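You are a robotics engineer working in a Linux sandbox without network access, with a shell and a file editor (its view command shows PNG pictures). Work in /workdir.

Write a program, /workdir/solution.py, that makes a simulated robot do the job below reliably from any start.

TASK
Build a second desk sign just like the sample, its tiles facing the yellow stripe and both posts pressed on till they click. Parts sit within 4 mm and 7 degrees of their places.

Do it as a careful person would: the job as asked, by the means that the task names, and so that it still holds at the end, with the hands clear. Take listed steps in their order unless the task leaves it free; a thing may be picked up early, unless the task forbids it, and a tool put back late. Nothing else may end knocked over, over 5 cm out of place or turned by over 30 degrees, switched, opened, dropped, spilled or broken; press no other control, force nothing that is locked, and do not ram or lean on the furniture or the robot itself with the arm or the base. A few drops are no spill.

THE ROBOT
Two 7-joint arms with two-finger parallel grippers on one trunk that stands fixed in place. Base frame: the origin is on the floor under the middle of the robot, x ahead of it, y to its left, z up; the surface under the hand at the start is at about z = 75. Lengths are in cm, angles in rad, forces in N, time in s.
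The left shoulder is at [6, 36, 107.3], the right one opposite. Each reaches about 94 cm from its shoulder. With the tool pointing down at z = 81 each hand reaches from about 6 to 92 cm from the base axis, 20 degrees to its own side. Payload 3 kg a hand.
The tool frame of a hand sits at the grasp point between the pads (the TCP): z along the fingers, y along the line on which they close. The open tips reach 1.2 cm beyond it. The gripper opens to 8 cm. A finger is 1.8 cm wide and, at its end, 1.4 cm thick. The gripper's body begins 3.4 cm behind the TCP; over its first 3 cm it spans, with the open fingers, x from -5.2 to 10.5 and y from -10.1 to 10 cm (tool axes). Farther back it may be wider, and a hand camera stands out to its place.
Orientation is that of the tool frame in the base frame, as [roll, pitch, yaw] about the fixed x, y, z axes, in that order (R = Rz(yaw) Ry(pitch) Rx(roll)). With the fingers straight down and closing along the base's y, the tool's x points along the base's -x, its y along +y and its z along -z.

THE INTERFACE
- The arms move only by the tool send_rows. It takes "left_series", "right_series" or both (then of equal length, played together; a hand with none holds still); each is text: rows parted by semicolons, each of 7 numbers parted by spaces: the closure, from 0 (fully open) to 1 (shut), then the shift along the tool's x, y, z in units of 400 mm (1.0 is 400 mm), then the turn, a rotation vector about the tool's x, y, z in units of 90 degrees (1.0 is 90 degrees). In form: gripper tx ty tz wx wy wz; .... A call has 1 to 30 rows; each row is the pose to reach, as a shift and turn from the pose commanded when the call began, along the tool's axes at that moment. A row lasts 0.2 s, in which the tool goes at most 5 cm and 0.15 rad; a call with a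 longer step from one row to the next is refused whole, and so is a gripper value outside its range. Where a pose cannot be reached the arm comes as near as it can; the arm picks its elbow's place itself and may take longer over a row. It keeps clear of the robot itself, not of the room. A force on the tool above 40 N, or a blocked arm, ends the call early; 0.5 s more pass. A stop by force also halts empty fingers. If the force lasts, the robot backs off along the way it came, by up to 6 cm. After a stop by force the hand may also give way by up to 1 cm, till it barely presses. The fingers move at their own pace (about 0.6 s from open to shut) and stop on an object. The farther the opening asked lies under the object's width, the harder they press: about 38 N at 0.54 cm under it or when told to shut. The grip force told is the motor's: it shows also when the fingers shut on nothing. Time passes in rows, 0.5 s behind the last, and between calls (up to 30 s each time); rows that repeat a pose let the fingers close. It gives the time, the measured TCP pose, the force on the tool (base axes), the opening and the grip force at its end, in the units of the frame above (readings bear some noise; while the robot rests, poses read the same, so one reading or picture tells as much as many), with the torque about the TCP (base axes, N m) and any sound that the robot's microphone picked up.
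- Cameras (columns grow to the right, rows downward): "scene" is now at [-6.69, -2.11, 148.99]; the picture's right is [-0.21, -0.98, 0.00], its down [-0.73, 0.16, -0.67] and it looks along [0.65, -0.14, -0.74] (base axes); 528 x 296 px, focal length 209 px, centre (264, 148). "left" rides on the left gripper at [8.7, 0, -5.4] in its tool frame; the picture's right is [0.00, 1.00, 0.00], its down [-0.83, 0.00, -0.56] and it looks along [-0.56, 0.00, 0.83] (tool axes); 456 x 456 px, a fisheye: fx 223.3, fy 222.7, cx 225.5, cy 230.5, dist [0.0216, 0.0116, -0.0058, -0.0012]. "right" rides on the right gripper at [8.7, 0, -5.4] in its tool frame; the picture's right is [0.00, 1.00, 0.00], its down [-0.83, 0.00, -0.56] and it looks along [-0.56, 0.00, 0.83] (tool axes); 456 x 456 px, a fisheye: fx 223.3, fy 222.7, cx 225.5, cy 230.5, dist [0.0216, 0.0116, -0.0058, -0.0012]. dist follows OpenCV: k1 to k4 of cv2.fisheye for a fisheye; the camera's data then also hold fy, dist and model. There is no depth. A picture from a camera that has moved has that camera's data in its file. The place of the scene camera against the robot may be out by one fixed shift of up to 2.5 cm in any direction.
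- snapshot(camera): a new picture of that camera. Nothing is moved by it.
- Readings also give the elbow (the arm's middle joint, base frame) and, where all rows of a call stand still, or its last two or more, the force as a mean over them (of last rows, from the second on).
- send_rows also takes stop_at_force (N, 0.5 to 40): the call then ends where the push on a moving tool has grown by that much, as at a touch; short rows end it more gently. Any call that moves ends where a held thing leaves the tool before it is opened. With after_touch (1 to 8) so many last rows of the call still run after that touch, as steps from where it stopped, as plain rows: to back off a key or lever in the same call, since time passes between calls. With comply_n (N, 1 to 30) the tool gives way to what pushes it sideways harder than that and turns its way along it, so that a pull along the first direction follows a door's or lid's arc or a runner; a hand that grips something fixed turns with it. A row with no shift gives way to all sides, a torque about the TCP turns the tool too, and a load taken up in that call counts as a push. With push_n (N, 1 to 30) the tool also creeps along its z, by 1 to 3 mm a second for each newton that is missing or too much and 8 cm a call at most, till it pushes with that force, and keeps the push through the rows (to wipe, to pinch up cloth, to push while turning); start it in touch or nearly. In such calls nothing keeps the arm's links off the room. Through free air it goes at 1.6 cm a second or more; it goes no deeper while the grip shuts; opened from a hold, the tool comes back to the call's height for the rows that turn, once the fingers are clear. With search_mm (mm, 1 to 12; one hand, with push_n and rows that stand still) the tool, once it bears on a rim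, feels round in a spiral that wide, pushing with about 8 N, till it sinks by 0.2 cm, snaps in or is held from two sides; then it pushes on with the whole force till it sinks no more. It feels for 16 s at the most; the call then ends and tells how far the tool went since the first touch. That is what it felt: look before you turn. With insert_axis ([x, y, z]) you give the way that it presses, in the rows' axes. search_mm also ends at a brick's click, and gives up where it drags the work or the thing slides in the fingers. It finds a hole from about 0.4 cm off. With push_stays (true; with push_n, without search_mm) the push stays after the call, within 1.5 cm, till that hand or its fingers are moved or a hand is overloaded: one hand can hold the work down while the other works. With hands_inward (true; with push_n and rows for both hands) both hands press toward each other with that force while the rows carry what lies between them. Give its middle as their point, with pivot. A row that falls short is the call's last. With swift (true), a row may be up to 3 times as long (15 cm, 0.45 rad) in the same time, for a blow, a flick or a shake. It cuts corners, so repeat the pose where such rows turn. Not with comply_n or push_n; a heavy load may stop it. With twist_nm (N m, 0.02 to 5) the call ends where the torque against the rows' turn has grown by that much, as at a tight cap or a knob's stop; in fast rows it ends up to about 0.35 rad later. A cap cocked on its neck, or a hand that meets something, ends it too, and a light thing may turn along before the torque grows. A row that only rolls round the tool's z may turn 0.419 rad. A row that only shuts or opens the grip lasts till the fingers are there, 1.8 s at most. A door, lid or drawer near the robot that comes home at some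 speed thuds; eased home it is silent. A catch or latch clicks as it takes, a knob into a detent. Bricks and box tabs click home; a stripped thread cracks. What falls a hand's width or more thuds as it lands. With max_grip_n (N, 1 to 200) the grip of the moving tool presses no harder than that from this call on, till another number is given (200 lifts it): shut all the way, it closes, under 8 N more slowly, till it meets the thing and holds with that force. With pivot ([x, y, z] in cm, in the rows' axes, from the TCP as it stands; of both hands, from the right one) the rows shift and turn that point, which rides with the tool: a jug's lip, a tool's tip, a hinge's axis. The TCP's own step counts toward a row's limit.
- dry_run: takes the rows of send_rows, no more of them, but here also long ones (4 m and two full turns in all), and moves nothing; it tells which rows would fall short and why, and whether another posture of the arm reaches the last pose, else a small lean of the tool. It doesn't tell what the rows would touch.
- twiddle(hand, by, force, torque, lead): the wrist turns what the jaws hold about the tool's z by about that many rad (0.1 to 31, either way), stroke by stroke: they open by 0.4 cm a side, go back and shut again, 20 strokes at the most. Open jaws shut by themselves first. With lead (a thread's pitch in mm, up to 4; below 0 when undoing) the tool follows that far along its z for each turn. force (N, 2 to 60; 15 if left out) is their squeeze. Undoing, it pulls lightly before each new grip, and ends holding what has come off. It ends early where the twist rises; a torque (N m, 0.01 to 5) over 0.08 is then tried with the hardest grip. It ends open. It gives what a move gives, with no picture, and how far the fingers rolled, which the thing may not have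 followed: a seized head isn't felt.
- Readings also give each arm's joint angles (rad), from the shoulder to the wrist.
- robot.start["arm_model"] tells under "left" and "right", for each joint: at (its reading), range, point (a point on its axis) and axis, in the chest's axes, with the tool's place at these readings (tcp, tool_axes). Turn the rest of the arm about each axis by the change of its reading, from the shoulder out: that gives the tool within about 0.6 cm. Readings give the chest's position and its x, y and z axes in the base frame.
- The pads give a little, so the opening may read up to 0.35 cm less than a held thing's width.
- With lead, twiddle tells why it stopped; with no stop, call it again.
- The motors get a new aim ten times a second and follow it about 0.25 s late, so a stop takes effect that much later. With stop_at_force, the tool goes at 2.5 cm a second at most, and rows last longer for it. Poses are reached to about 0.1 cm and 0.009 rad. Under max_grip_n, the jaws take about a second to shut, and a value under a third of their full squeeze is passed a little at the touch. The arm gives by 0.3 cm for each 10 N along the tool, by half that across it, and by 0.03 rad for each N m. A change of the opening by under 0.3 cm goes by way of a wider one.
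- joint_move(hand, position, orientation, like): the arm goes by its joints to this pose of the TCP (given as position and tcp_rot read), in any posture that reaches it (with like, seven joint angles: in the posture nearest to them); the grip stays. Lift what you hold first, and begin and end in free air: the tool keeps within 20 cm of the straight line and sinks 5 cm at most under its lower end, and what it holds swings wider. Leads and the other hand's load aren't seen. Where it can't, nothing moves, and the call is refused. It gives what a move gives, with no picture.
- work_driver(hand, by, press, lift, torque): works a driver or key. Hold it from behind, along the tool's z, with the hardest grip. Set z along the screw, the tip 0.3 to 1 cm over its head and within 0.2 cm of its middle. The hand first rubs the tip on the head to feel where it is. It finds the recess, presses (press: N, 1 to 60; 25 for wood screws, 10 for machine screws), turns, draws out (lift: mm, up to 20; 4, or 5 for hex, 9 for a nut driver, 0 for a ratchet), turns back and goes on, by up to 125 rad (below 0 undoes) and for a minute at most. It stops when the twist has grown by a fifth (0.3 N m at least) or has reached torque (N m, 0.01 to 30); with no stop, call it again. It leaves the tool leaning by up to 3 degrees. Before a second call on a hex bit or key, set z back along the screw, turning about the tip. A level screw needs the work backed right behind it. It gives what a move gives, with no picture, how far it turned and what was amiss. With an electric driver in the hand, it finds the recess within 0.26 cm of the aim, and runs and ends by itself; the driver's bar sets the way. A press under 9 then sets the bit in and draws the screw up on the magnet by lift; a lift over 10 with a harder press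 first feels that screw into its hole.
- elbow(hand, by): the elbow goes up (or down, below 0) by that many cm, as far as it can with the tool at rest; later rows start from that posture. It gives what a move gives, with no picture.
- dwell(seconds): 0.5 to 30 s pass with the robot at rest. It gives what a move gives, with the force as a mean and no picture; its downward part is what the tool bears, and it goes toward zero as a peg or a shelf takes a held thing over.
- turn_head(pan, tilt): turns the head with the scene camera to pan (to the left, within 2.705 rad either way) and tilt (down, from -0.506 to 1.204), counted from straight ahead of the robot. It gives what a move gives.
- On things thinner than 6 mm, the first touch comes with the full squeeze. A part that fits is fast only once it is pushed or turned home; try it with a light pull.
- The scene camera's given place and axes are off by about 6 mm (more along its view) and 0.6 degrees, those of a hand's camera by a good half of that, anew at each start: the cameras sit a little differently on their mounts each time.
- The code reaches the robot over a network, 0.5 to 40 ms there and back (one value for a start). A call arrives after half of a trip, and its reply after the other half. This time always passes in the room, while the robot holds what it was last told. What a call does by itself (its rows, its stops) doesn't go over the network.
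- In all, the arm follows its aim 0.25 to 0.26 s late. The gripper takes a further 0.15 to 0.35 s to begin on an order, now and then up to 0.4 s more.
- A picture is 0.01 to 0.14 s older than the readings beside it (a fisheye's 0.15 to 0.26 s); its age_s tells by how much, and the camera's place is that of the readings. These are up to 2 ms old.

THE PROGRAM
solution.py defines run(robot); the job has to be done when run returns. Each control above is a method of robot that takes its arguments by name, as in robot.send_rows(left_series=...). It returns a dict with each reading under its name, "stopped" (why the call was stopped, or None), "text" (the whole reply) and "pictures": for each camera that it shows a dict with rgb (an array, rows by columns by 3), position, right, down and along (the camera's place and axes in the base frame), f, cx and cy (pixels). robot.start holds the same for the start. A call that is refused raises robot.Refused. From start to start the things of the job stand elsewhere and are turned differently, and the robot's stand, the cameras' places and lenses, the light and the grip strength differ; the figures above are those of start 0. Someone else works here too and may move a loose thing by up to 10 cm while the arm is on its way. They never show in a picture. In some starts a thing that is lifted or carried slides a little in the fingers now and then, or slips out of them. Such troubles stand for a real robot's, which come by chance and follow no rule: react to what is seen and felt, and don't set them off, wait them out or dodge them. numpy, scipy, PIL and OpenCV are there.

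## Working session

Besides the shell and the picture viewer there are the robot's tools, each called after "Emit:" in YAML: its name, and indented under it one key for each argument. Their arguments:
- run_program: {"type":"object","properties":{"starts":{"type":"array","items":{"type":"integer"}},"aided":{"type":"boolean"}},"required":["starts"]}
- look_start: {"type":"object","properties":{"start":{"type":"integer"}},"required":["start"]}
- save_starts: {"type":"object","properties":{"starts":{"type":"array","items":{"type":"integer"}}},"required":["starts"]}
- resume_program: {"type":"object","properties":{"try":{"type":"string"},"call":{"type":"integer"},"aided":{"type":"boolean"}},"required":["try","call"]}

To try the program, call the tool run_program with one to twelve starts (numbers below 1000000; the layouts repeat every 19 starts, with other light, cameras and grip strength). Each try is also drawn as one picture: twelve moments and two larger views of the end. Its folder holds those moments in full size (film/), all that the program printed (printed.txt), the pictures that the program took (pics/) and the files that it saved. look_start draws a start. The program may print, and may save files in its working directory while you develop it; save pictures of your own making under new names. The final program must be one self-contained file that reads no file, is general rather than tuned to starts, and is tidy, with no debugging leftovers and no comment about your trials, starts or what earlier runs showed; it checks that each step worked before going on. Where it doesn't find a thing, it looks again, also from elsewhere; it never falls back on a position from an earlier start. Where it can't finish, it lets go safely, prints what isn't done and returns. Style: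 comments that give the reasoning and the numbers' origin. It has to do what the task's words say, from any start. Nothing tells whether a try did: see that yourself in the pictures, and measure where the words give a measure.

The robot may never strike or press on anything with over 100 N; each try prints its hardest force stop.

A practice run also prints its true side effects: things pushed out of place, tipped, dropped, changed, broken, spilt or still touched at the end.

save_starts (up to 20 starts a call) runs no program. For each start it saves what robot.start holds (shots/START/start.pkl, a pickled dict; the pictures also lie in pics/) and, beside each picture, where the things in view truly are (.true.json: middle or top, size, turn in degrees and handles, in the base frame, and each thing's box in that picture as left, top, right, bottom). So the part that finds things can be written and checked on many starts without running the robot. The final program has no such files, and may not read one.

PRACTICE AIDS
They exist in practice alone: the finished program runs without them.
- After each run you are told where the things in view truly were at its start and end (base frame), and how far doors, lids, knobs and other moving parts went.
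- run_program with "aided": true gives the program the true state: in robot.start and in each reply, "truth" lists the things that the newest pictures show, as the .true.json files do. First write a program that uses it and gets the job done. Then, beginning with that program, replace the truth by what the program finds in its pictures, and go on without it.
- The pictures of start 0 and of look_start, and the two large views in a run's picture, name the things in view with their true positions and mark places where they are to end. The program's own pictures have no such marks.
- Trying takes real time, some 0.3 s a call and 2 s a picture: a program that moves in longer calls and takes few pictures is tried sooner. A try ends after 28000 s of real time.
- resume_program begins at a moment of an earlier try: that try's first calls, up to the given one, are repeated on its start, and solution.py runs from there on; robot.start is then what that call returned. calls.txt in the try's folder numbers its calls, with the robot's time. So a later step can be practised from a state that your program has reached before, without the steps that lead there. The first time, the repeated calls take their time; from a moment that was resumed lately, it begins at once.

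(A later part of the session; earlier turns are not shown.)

View /workdir/pics/sc_0.png

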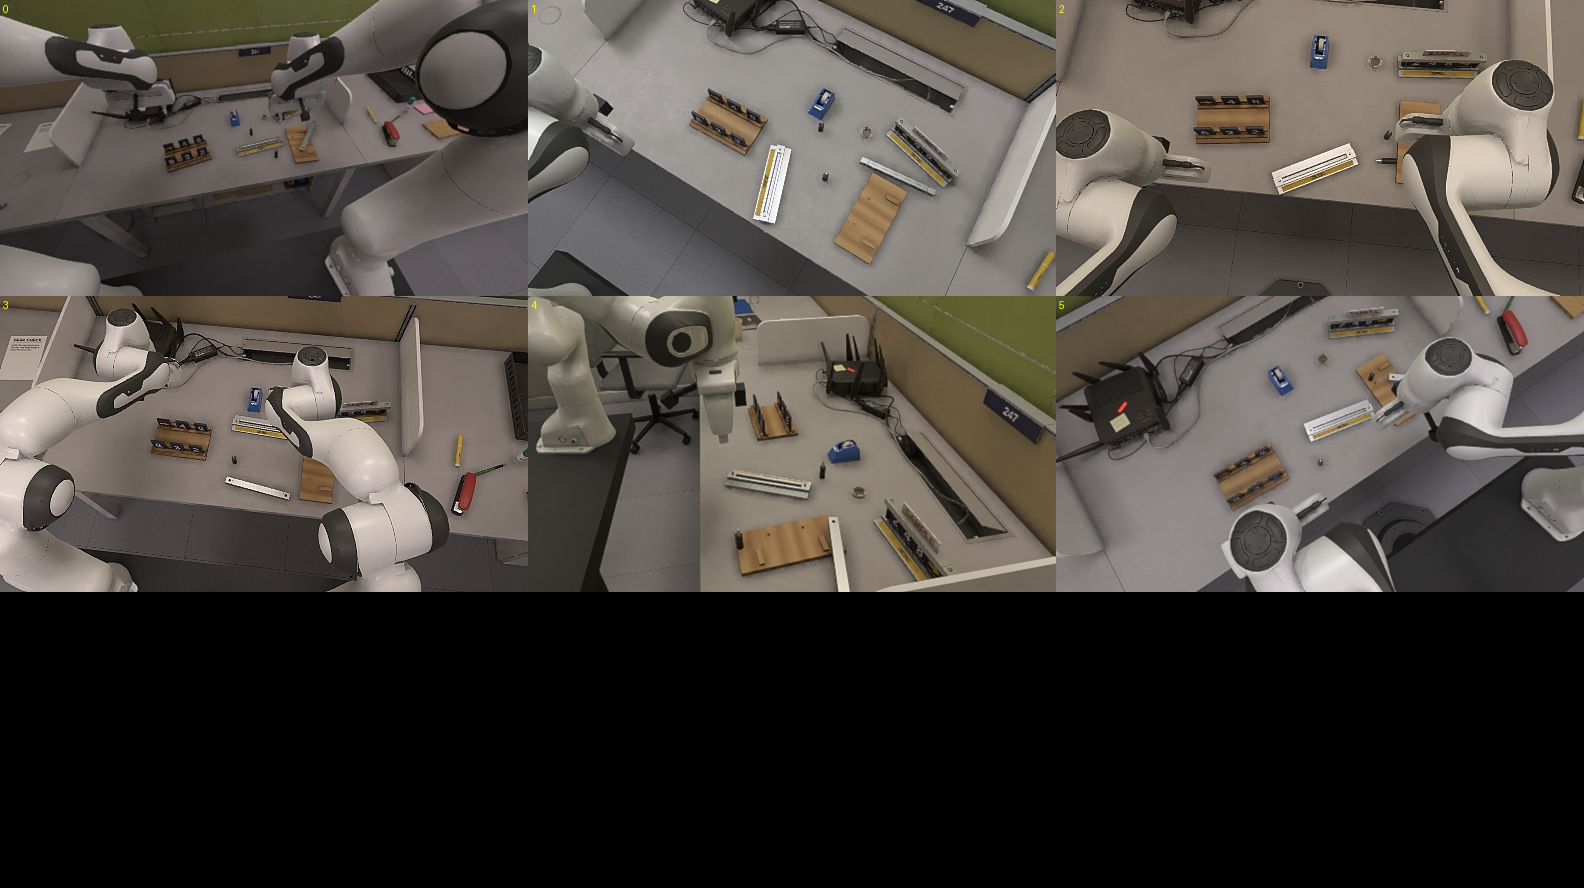

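View /workdir/pics/rt_0.png

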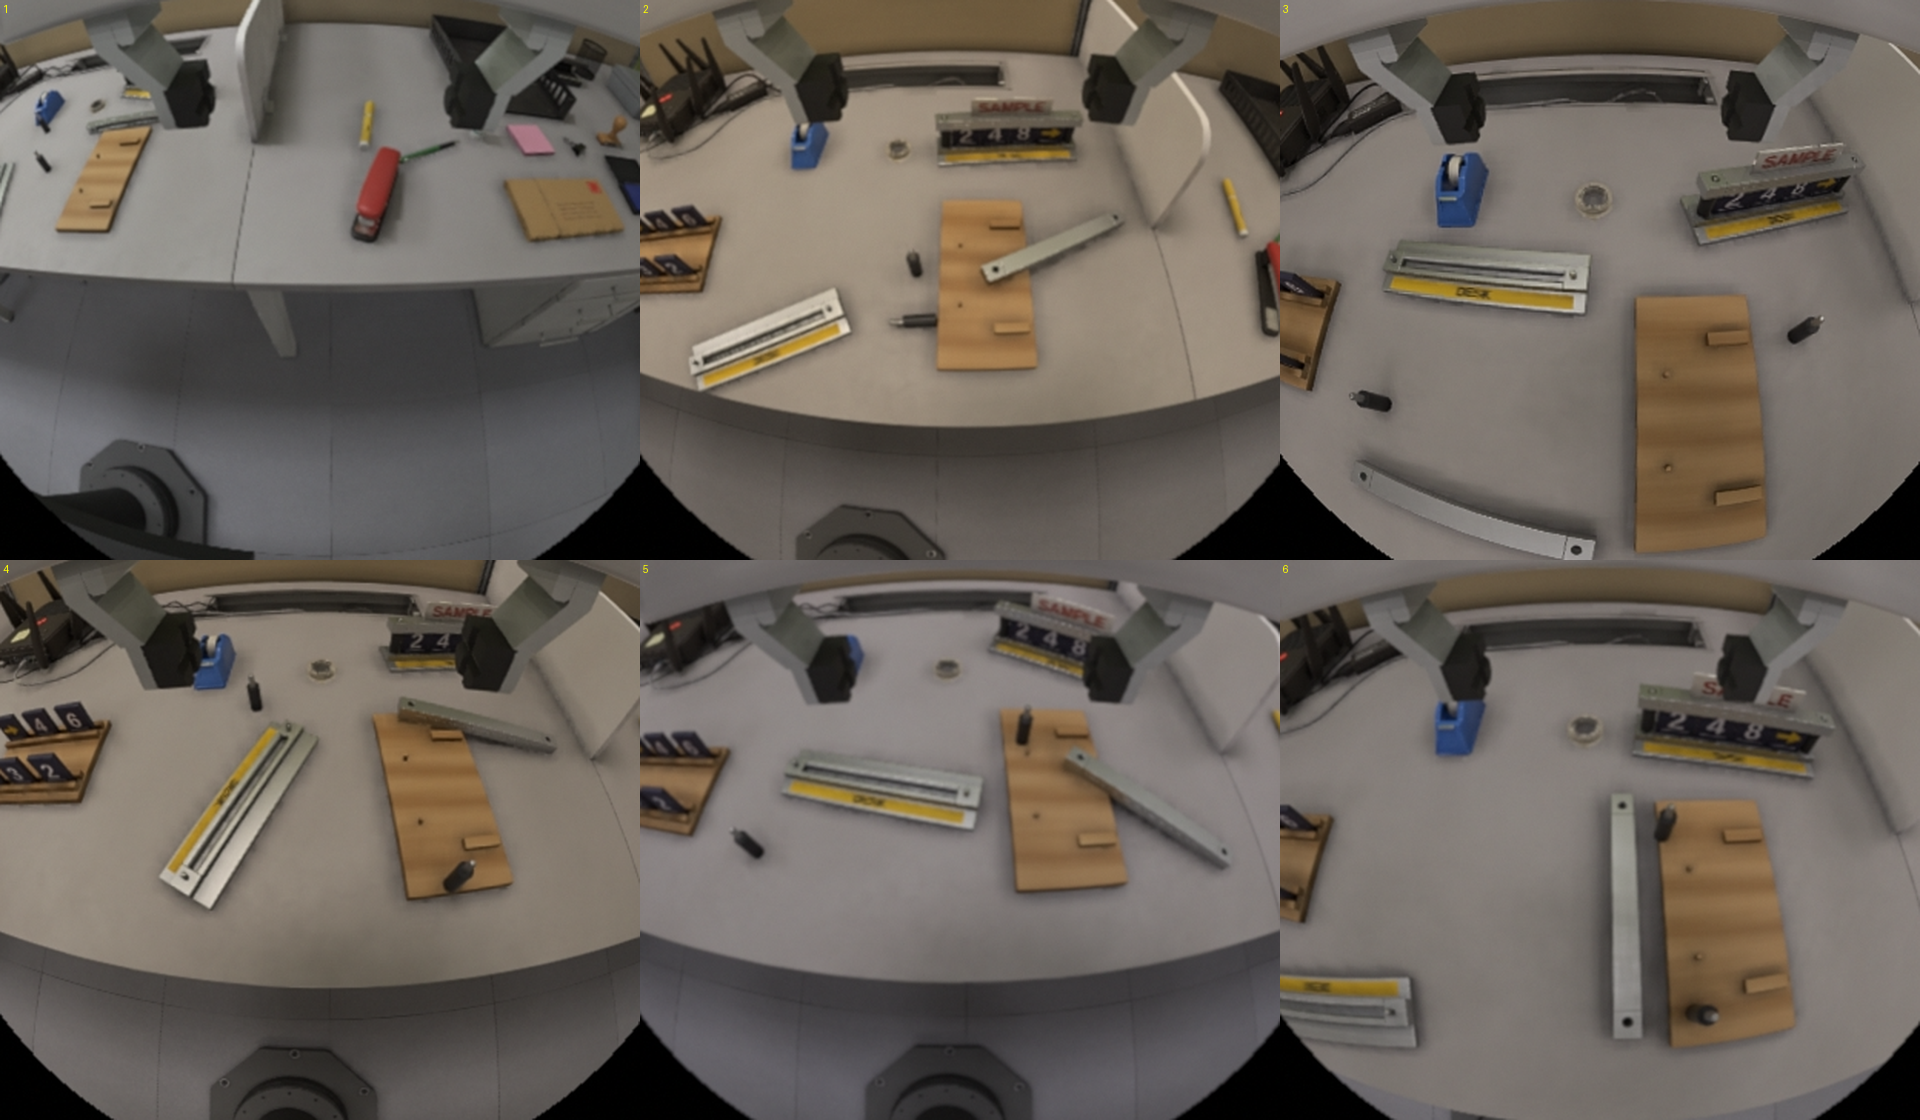

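View /workdir/pics/rt_1.png

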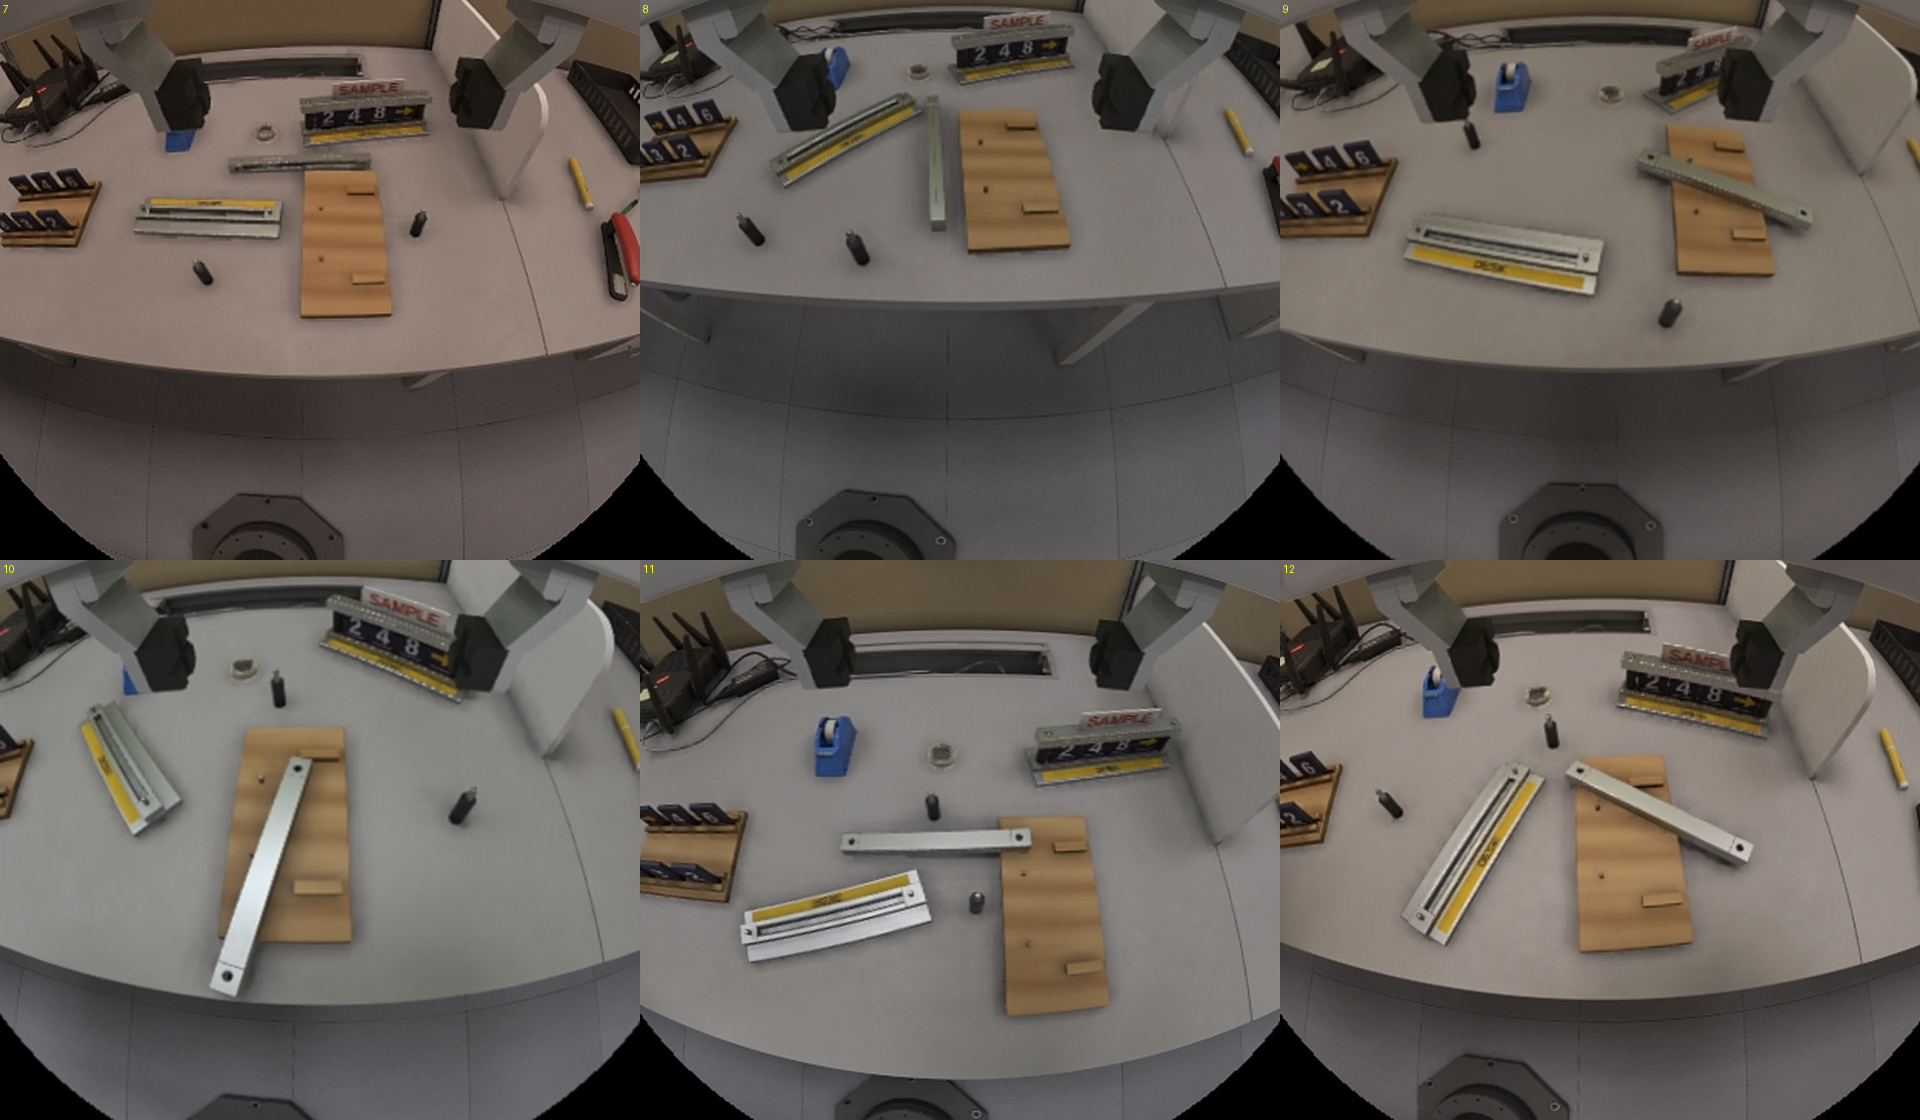

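View /workdir/pics/rt_2.png

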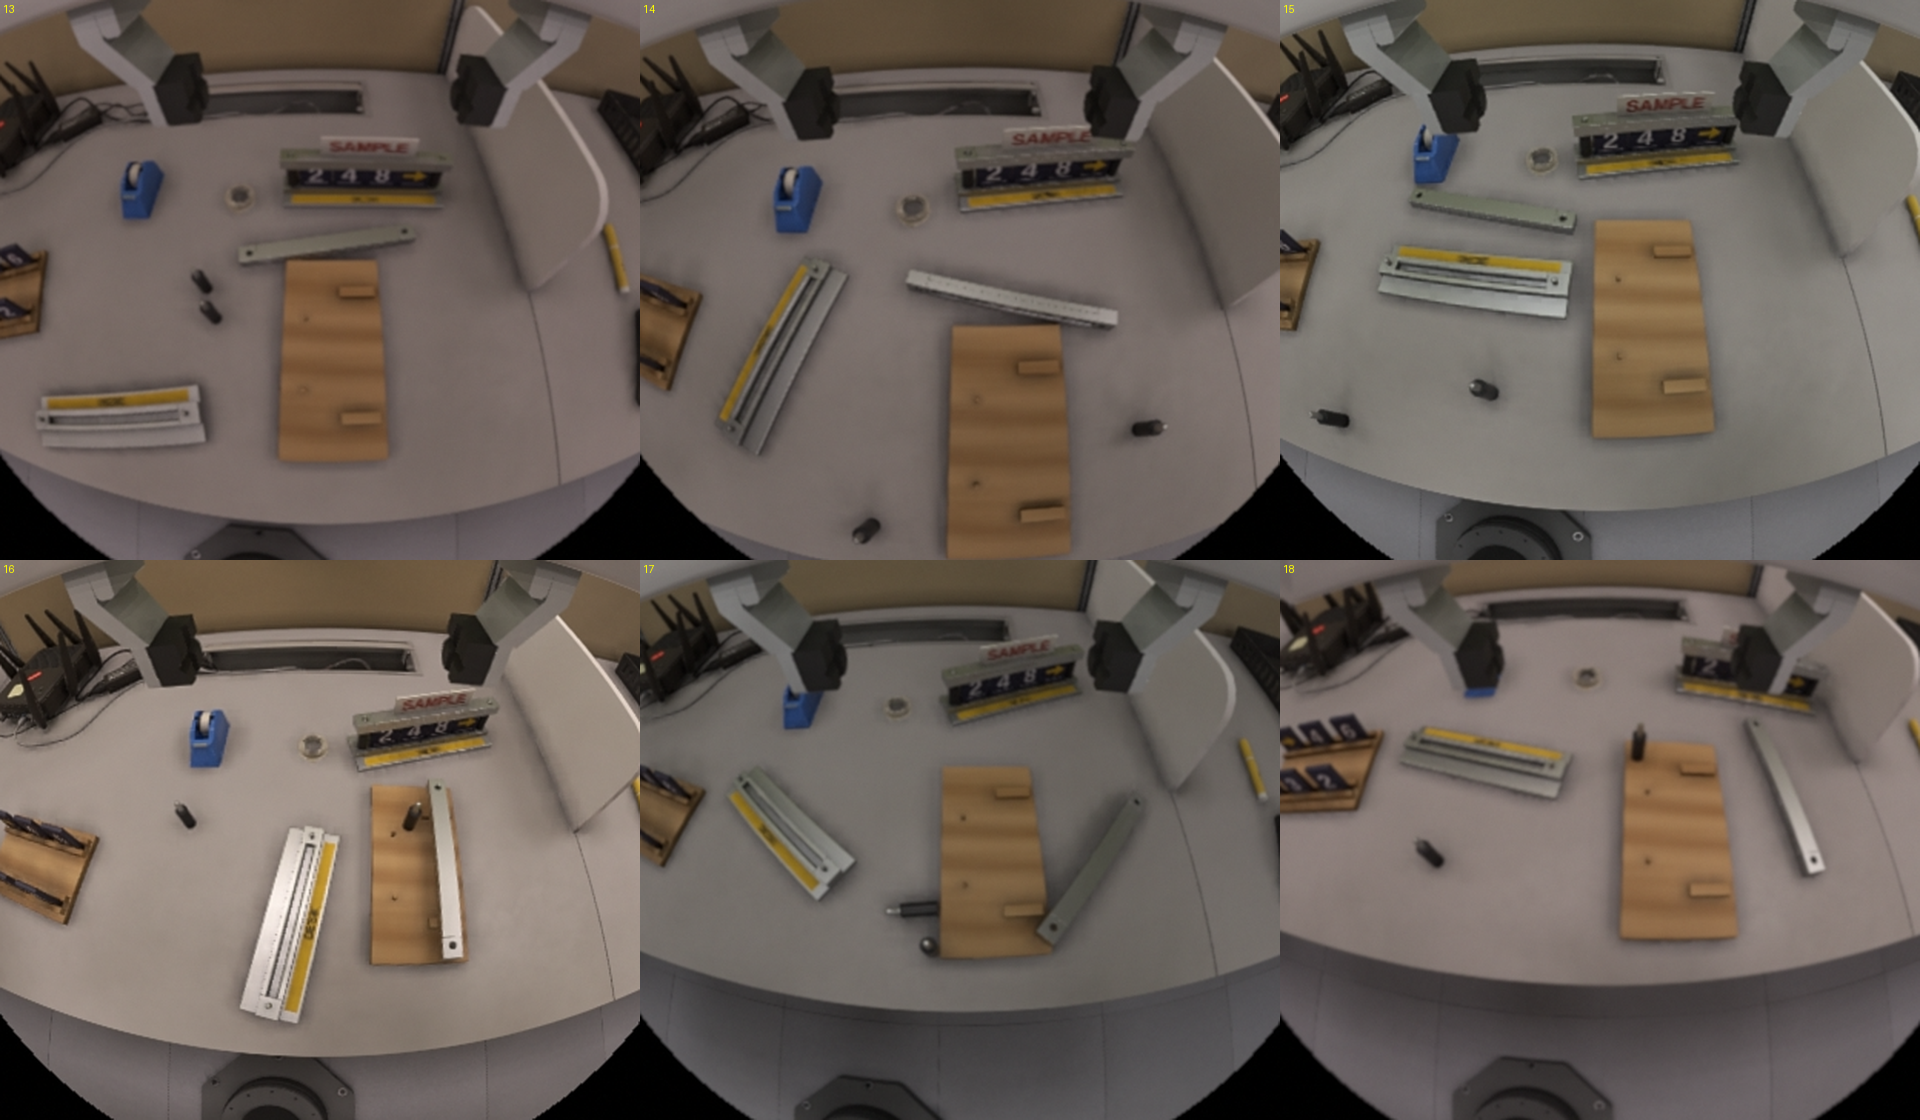

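```bash
cd /workdir; cat > dev/ex_lib.py <<'E'
import numpy as np, time, pickle, cv2
from scipy.spatial.transform import Rotation as Rot
def rotz(a): return Rot.from_euler('z',a).as_matrix()
DOWN=np.array([[-1.,0,0],[0,1,0],[0,0,-1]])
def tool(yaw,pitch=0,roll=0):
    return rotz(yaw)@DOWN@Rot.from_euler('y',pitch).as_matrix()@Rot.from_euler('x',roll).as_matrix()
class Bot:
    def __init__(s,robot):
        s.r=robot; s.last=robot.start; s.g={h:1-robot.start[h+'_opening']/8 for h in('left','right')}; s.log=[]
        s.truth={}
        s.note(robot.start)
    def note(s,d):
        s.last=d if 'left_position' in d and 'right_position' in d else {**s.last,**d}
        for t in d.get('truth',[]) or []:
            if isinstance(t,dict): s.truth.setdefault(t['name'],[]).append(t)
        return d
    def pose(s,h):
        return np.array(s.last[h+'_position'],float),Rot.from_euler('xyz',s.last[h+'_tcp_rot']).as_matrix()
    def move(s,h,p,R=None,g=None,step=4.5,hold=0,**kw):
        while True:
            p0,R0=s.pose(h)
            if R is None: R=R0
            if g is not None: s.g[h]=g
            d=R0.T@(np.array(p,float)-p0); w=Rot.from_matrix(R0.T@R).as_rotvec()
            n=max(1,int(np.ceil(max(np.linalg.norm(d)/step,np.linalg.norm(w)/0.14))))
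            m=min(n,30-hold)
            ks=list(range(1,m+1))+[m]*hold
            rows=';'.join(' '.join('%.5f'%v for v in [np.clip(s.g[h],0,1),*(d*k/n/40),*(w*k/n/(np.pi/2))]) for k in ks)
            r=s.note(s.r.send_rows(**{h+'_series':rows},**kw))
            if m==n or r['stopped']: return r
    def snap(s,h,tag):
        r=s.note(s.r.snapshot(camera=h))
        s.log.append(dict(tag=tag,hand=h,pic=r['pictures'][h],pose=s.pose(h),truth=r.get('truth'),opening=s.last[h+'_opening']))
        return r
    def save(s): pickle.dump(s.log,open('log.pkl','wb'))
E
cat > dev/ex1.py <<'E'
def run(robot):
    b=Bot(robot)
    print(robot.start.get('truth'))
    t=time.time()
    r=b.move('left',[50,40,105],tool(0))
    print(time.time()-t, r['text'], list(r.keys()), list(r['pictures'].keys()))
    t=time.time()
    r=b.move('right',[73,-41,95],tool(np.radians(21)))
    print(time.time()-t, r['text'],list(r['pictures'].keys()))
    t=time.time()
    r=b.snap('right','s1')
    print(time.time()-t, r['text'],list(r.keys()))
    c=np.array([81.3,-38,80]); n=np.array([np.cos(np.radians(21)),np.sin(np.radians(21)),0]); u=np.array([-n[1],n[0],0])
    for k,(du,dn,z,pit) in enumerate([(0,-6,90,0.0),(6,-5,88,0),(-6,-5,88,0),(0,-9,86,-0.3),(0,-6,84.5,0)]):
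        r=b.move('right',c*[1,1,0]+du*u+dn*n+[0,0,z],tool(np.radians(21),pit)); print(r['stopped'],r['right_position'],r['right_tcp_rot'],r['time_s'])
        b.snap('right','sample%d'%k)
    b.move('right',[70,-40,95],tool(0))
    c=np.array([59.7,-15.8,0]); a=np.radians(6); n=np.array([np.cos(a),np.sin(a),0]); u=np.array([-n[1],n[0],0])
    for k,(du,dn,z,yaw) in enumerate([(0,3,88,0),(0,3,83,0),(-9,2,82.5,0),(9,2,82.5,0),(7,0,82.5,np.pi/2),(-7,0,82.5,np.pi/2),(-10,0,82.5,np.pi/2)]):
        r=b.move('right',c+du*u+dn*n+[0,0,z],tool(a+yaw)); print(r['stopped'],r['right_position'],r['right_tcp_rot'],r['time_s'])
        b.snap('right','foot%d'%k)
    r=b.move('right',[51.9,-21.8,83],tool(0)); b.snap('right','post0')
    r=b.move('right',[51.9,-21.8,79],tool(0)); b.snap('right','post1')
    print(robot.dry_run(right_series='0 -1 0 0 0 0 0'))
    b.save()
E
cat dev/ex_lib.py dev/ex1.py > solution.py
```

```text
(no output)
```

Emit:
run_program:
  starts: [0]
  aided: true

```text
start 0: the program ran to its end; ended at 24 s after 33 calls; force stops 0; side effects: none; picture: runs/002_start0/film.png
truly, at the start (base frame, cm): sign foot middle [59.7, -15.8, 76.5], turned -84.0 degrees; number eight tile middle [55.9, 23.5, 79.0], turned -79.0 degrees; number two tile middle [58.4, 10.5, 79.0], turned -79.0 degrees; arrow tile middle [64.2, 25.1, 79.0], turned -79.0 degrees; number four tile middle [65.4, 18.6, 79.0], turned -79.0 degrees; top rail middle [60.6, -40.4, 77.0], turned 144.0 degrees; sign post middle [68.7, -13.1, 77.7], turned -90.0 degrees; sign post middle [51.9, -21.8, 77.7], turned 152.0 degrees; number three tile middle [57.2, 17.0, 79.0], turned -79.0 degrees; post holder middle [57.3, -35.4, 76.0], turned -94.0 degrees; number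 six tile middle [66.7, 12.1, 79.0], turned -79.0 degrees; tile holder middle [61.3, 17.8, 76.1], turned -79.0 degrees; front right aerial middle [87.0, 30.3, 82.0], turned to -16.2 degrees (shut 0.0, open -75.0); clear tape roll middle [80.1, -22.2, 75.6], turned -90.0 degrees; sample sign middle [81.3, -38.0, 80.2], turned -69.0 degrees; network plug middle [87.6, 37.9, 77.9], turned -99.0 degrees
truly, at the end (base frame, cm): sign foot middle [59.7, -15.8, 76.5], turned -84.0 degrees; number eight tile middle [55.9, 23.5, 79.0], turned -79.0 degrees; number two tile middle [58.4, 10.5, 79.0], turned -79.0 degrees; arrow tile middle [64.2, 25.1, 79.0], turned -79.0 degrees; number four tile middle [65.4, 18.6, 79.0], turned -79.0 degrees; top rail middle [60.6, -40.4, 77.0], turned 144.0 degrees; sign post middle [68.7, -13.1, 77.7], turned -90.0 degrees; sign post middle [51.9, -21.8, 77.7], turned 152.0 degrees; post holder middle [57.3, -35.4, 76.0], turned -94.0 degrees; clear tape roll middle [80.1, -22.2, 75.6], turned -90.0 degrees; tape dispenser middle [81.2, -6.3, 77.6], turned -90.0 degrees; sample sign middle [81.3, -38.0, 80.2], turned -69.0 degrees; empty tape core middle [82.2, -6.7, 78.7], turned 100.0 degrees; tape spindle middle [82.2, -6.3, 78.7], turned 90.0 degrees; number three tile middle [57.2, 17.0, 79.0], turned -79.0 degrees; number six tile middle [66.7, 12.1, 79.0], turned -79.0 degrees
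truly, parts that move: front right aerial turns from 0 (shut) to -75 (open) degrees: -16.2 at the start, -16.2 to -16.2 on the way, -16.2 at the end; cable flap turns from 0 (shut) to 100 (open) degrees: 27 at the start, 27 to 27 on the way, 27 at the end; tape end slides from 0 (shut) to 90 (open) mm: 0 at the start, 0 to 0 on the way, 0 at the end
'text': 'right hand would fall short: row 1 (row 1: the arm is stretched; short by 7.0 cm and 0.0 rad; no clear posture reaches the last pose from here)', 'right hand would fall short': 'row 1 (row 1: the arm is stretched; short by 7.0 cm and 0.0 rad; no clear posture reaches the last pose from here)', 'truth': [{'name': 'sign foot', 'centre': [59.7, -15.8, 76.5], 'size': [22.4, 6.4, 3.0], 'yaw': -84.0, 'tilt': 0, 'foot_top_z': [75.0, 78.0]}, {'name': 'number eight tile', 'centre': [55.9, 23.5, 79.0], 'size': [4.4, 0.8, 5.6], 'yaw': -79.0, 'tilt': 0, 'foot_top_z': [76.2, 81.8]}, {'name': 'number two tile', 'centre': [58.4, 10.5, 79.0], 'size': [4.4, 0.8, 5.6], 'yaw': -79.0, 'tilt': 0, 'foot_top_z': [76.2, 81.8]}, {'name': 'arrow tile', 'centre': [64.2, 25.1, 79.0], 'size': [4.4, 0.8, 5.6], 'yaw': -79.0, 'tilt': 0, 'foot_top_z': [76.2, 81.8]}, {'name': 'number four tile', 'centre': [65.4, 18.6, 79.0], 'size': [4.4, 0.8, 5.6], 'yaw': -79.0, 'tilt': 0, 'foot_top_z': [76.2, 81.8]}, {'name': 'top rail', 'centre': [60.6, -40.4, 77.0], 'size': [22.4, 2.2, 1.6], 'yaw': 144.0, 'tilt': 0, 'foot_top_z': [76.2, 77.8]}, {'name': 'sign post', 'centre': [68.7, -13.1, 77.7], 'size': [1.6, 1.6, 5.5], 'yaw': -90.0, 'tilt': 0, 'foot_top_z': [75.0, 80.5]}, {'name': 'sign post', 'centre': [51.9, -21.8, 77.7], 'size': [1.6, 1.6, 5.5], 'yaw': 152.0, 'tilt': 0, 'foot_top_z': [75.0, 80.5]}, {'name': 'post holder', 'centre': [57.3, -35.4, 76.0], 'size':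 [11.0, 23.0, 2.0], 'yaw': -94.0, 'tilt': 0, 'foot_top_z': [75.0, 77.0]}, {'name': 'clear tape roll', 'centre': [80.1, -22.2, 75.6], 'size': [4.2, 4.2, 1.2], 'yaw': -90.0, 'tilt': 0, 'foot_top_z': [75.0, 76.2]}, {'name': 'tape dispenser', 'centre': [81.2, -6.3, 77.6], 'size': [4.9, 9.0, 5.2], 'yaw': -90.0, 'tilt': 0, 'foot_top_z': [75.0, 80.1]}, {'name': 'sample sign', 'centre': [81.3, -38.0, 80.2], 'size': [22.4, 6.4, 10.4], 'yaw': -69.0, 'tilt': 0, 'foot_top_z': [75.0, 85.4]}, {'name': 'empty tape core', 'centre': [82.2, -6.7, 78.7], 'size': [3.5, 3.5, 1.2], 'yaw': 100.0, 'tilt': 90, 'foot_top_z': [76.9, 80.4]}, {'name': 'tape spindle', 'centre': [82.2, -6.3, 78.7], 'size': [2.6, 2.4, 3.0], 'yaw': 90.0, 'tilt': 90, 'foot_top_z': [77.4, 80.0]}, {'name': 'number three tile', 'centre': [57.2, 17.0, 79.0], 'size': [4.4, 0.8, 5.6], 'yaw': -79.0, 'tilt': 0, 'foot_top_z': [76.2, 81.8]}, {'name': 'number six tile', 'centre': [66.7, 12.1, 79.0], 'size': [4.4, 0.8, 5.6], 'yaw': -79.0, 'tilt': 0, 'foot_top_z': [76.2, 81.8]}], 'pictures': {}}
```

```bash
cd /workdir; ls; ls tries/* | head -30
```

```text
dev
pics
runs
shots
solution.py
start0ls: cannot access 'tries/*': No such file or directory
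```

```bash
cd /workdir/runs/002_start0; ls . pics film | tr '\n' ' '; cut -c1-400 printed.txt | head -90 | grep -v "^\[{" | head -60; head -5 calls.txt | cut -c1-200
```

```text
.: calls.txt film film.png log.pkl pics printed.txt solution.py  film: 00_0s.png 01_0s.png 02_5s.png 03_5s.png 04_12s.png 05_12s.png 06_18s.png 07_18s.png 08_23s.png 09_23s.png 10_24s.png 11_24s.png  pics: 000_left.json 000_left.png 000_right.json 000_right.png 000_scene.json 000_scene.png 003_right.json 003_right.png 005_right.json 005_right.png 008_right.json 008_right.png 010_right.json 010_right.png 012_right.json 012_right.png 014_right.json 014_right.png 018_right.json 018_right.png 020_right.json 020_right.png 022_right.json 022_right.png 024_right.json 024_right.png 027_right.json 027_right.png 029_right.json 029_right.png 031_right.json 031_right.png 034_right.json 034_right.png 036_right.json 036_right.png 0.7048530578613281 time_s: 1.6
left_position: [50.2, 39.95, 104.73]
left_tcp_rot: [-3.138, 0.002, 3.14]
left_contact_force: [0.7, -0.5, 0.3]
left_ft_torque: [0.0, 0.01, -0.01]
left_opening: 8.0
left_finger_force: 0.0
left_joint angles: [-0.014, -0.284, -0.073, 2.445, -0.021, 0.979, -0.073]
left_elbow: [4.8, 36.44, 139.72]
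right_position: [51.2, -27.82, 99.29]
right_tcp_rot: [-3.142, 0.0, 3.141]
right_contact_force: [0.6, -0.2, -0.4]
right_ft_torque: [0.04, 0.03, 0.0]
right_opening: 7.99
right_finger_force: 0.2
right_joint angles: [0.099, -0.157, 0.08, 2.466, 0.017, 0.831, 0.168]
right_elbow: [8.97, -35.02, 139.76]
left joints allow a turn about the tool's z of: [4.363, -2.269]
chest position: [0.02, -0.02, 107.3]
chest axes: [[1.0, 0.0001, -0.0001], [-0.0001, 1.0, 0.0002], [0.0001, -0.0002, 1.0]]
head pan, tilt: [-0.215, 0.838] ['stopped', 'text', 'time_s', 'left_position', 'left_tcp_rot', 'left_contact_force', 'left_ft_torque', 'left_opening', 'left_finger_force', 'left_joint angles', 'left_elbow', 'right_position', 'right_tcp_rot', 'right_contact_force', 'right_ft_torque', 'right_opening', 'right_finger_force', 'right_joint angles', 'right_elbow', "left joints allow a turn about the tool
0.7453296184539795 time_s: 3.3
left_position: [50.17, 39.97, 104.75]
left_tcp_rot: [3.141, 0.0, 3.141]
left_contact_force: [0.1, 0.2, 1.1]
left_ft_torque: [0.0, -0.02, 0.01]
left_opening: 8.0
left_finger_force: 0.0
left_joint angles: [-0.014, -0.284, -0.072, 2.445, -0.024, 0.981, -0.07]
left_elbow: [4.8, 36.44, 139.72]
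right_position: [73.12, -41.11, 94.87]
right_tcp_rot: [3.14, -0.002, -2.77]
right_contact_force: [0.0, 0.8, 0.5]
right_ft_torque: [-0.02, 0.03, 0.03]
right_opening: 7.99
right_finger_force: 0.1
right_joint angles: [-0.072, 0.503, -0.005, 1.684, 0.003, 0.956, -0.45]
right_elbow: [28.38, -37.74, 130.86]
right joints allow a turn about the tool's z of: [2.967, -3.665]
chest position: [-0.01, 0.01, 107.3]
chest axes: [[1.0, 0.0, 0.0002], [0.0, 1.0, -0.0001], [-0.0002, 0.0001, 1.0]]
head pan, tilt: [-0.215, 0.84] []
0.9237947463989258 taken ['stopped', 'text', 'taken', 'truth', 'pictures']
None [75.71, -40.13, 89.95] [-3.14, 0.002, -2.78] 4.2
None [74.12, -34.14, 88.15] [-3.14, 0.003, -2.777] 5.2
None [79.43, -45.35, 87.98] [3.138, -0.002, -2.772] 6.3
None [72.7, -41.38, 85.72] [-3.131, 0.302, -2.773] 7.5
None [75.7, -40.01, 84.63] [3.135, -0.004, -2.777] 8.6
None [62.37, -15.35, 88.38] [-3.134, 0.004, -3.037] 11.5
None [62.73, -15.57, 83.0] [3.135, -0.002, -3.035] 12.5
None [62.76, -24.46, 82.37] [3.137, -0.002, -3.033] 13.4
None [60.74, -6.56, 82.53] [-3.134, 0.002, -3.039] 14.8
None [59.0, -8.96, 82.62] [-3.138, 0.009, -1.462] 17.8
None [60.37, -22.58, 82.36] [3.133, -0.002, -1.471] 19.1
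None [60.76, -25.66, 82.62] [-3.138, 0.002, -1.461] 19.9
{'stopped': None, 'text': 'right hand would fall short: row 1 (row 1: the arm is stretched; short by 7.0 cm and 0.0 rad; no clear posture reaches the last pose from here)', 'right hand would fall short': 'row 1 (row 1: the arm is stretched; short by 7.0 cm and 0.0 rad; no clear posture reaches the last pose from here)', 'truth': [{'name': 'sign foot', 'centre': [59.7, -15.8, 76.5], 'size': [22.4, 
1 1.6 s send_rows
2 3.3 s send_rows
3 3.3 s snapshot
4 4.2 s send_rows
5 4.2 s snapshot
```

```bash
cd /workdir; cat > dev/show.py <<'E'
import pickle,sys,numpy as np,cv2
def sheet(ims,cols,path,labels=None):
    h=max(i.shape[0] for i in ims); w=max(i.shape[1] for i in ims)
    rows=(len(ims)+cols-1)//cols
    W=np.zeros((rows*h,cols*w,3),np.uint8)
    for k,i in enumerate(ims):
        i=np.ascontiguousarray(i if i.ndim==3 else np.dstack([i]*3)).astype(np.uint8)
        if labels: cv2.putText(i,str(labels[k]),(3,14),0,0.5,(255,255,0),1)
        W[(k//cols)*h:(k//cols)*h+i.shape[0],(k%cols)*w:(k%cols)*w+i.shape[1]]=i
    cv2.imwrite(path,W[...,::-1])
def up(rgb,s=2,crop=(0,456,60,456),gain=1.3):
    im=rgb[::-1,::-1][crop[2]:crop[3],crop[0]:crop[1]]
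    im=np.clip(im.astype(float)*gain,0,255).astype(np.uint8)
    return cv2.resize(im,None,fx=s,fy=s,interpolation=cv2.INTER_CUBIC)
E
cd dev; python3 -c "
from show import *
L=pickle.load(open('../runs/002_start0/log.pkl','rb'))
s=[l for l in L if l['tag'] in('sample0','sample1','sample3','sample4')]
sheet([up(l['pic']['rgb'],2,(20,436,60,330),1.6) for l in s],2,'../pics/a.png',[l['tag'] for l in s])
s=[l for l in L if l['tag'] in('foot1','foot2','foot4','foot5','foot6','post1')]
sheet([up(l['pic']['rgb'],1.7,(50,406,60,400),1.4) for l in s],3,'../pics/b.png',[l['tag'] for l in s])
"
```

```text
(no output)
```

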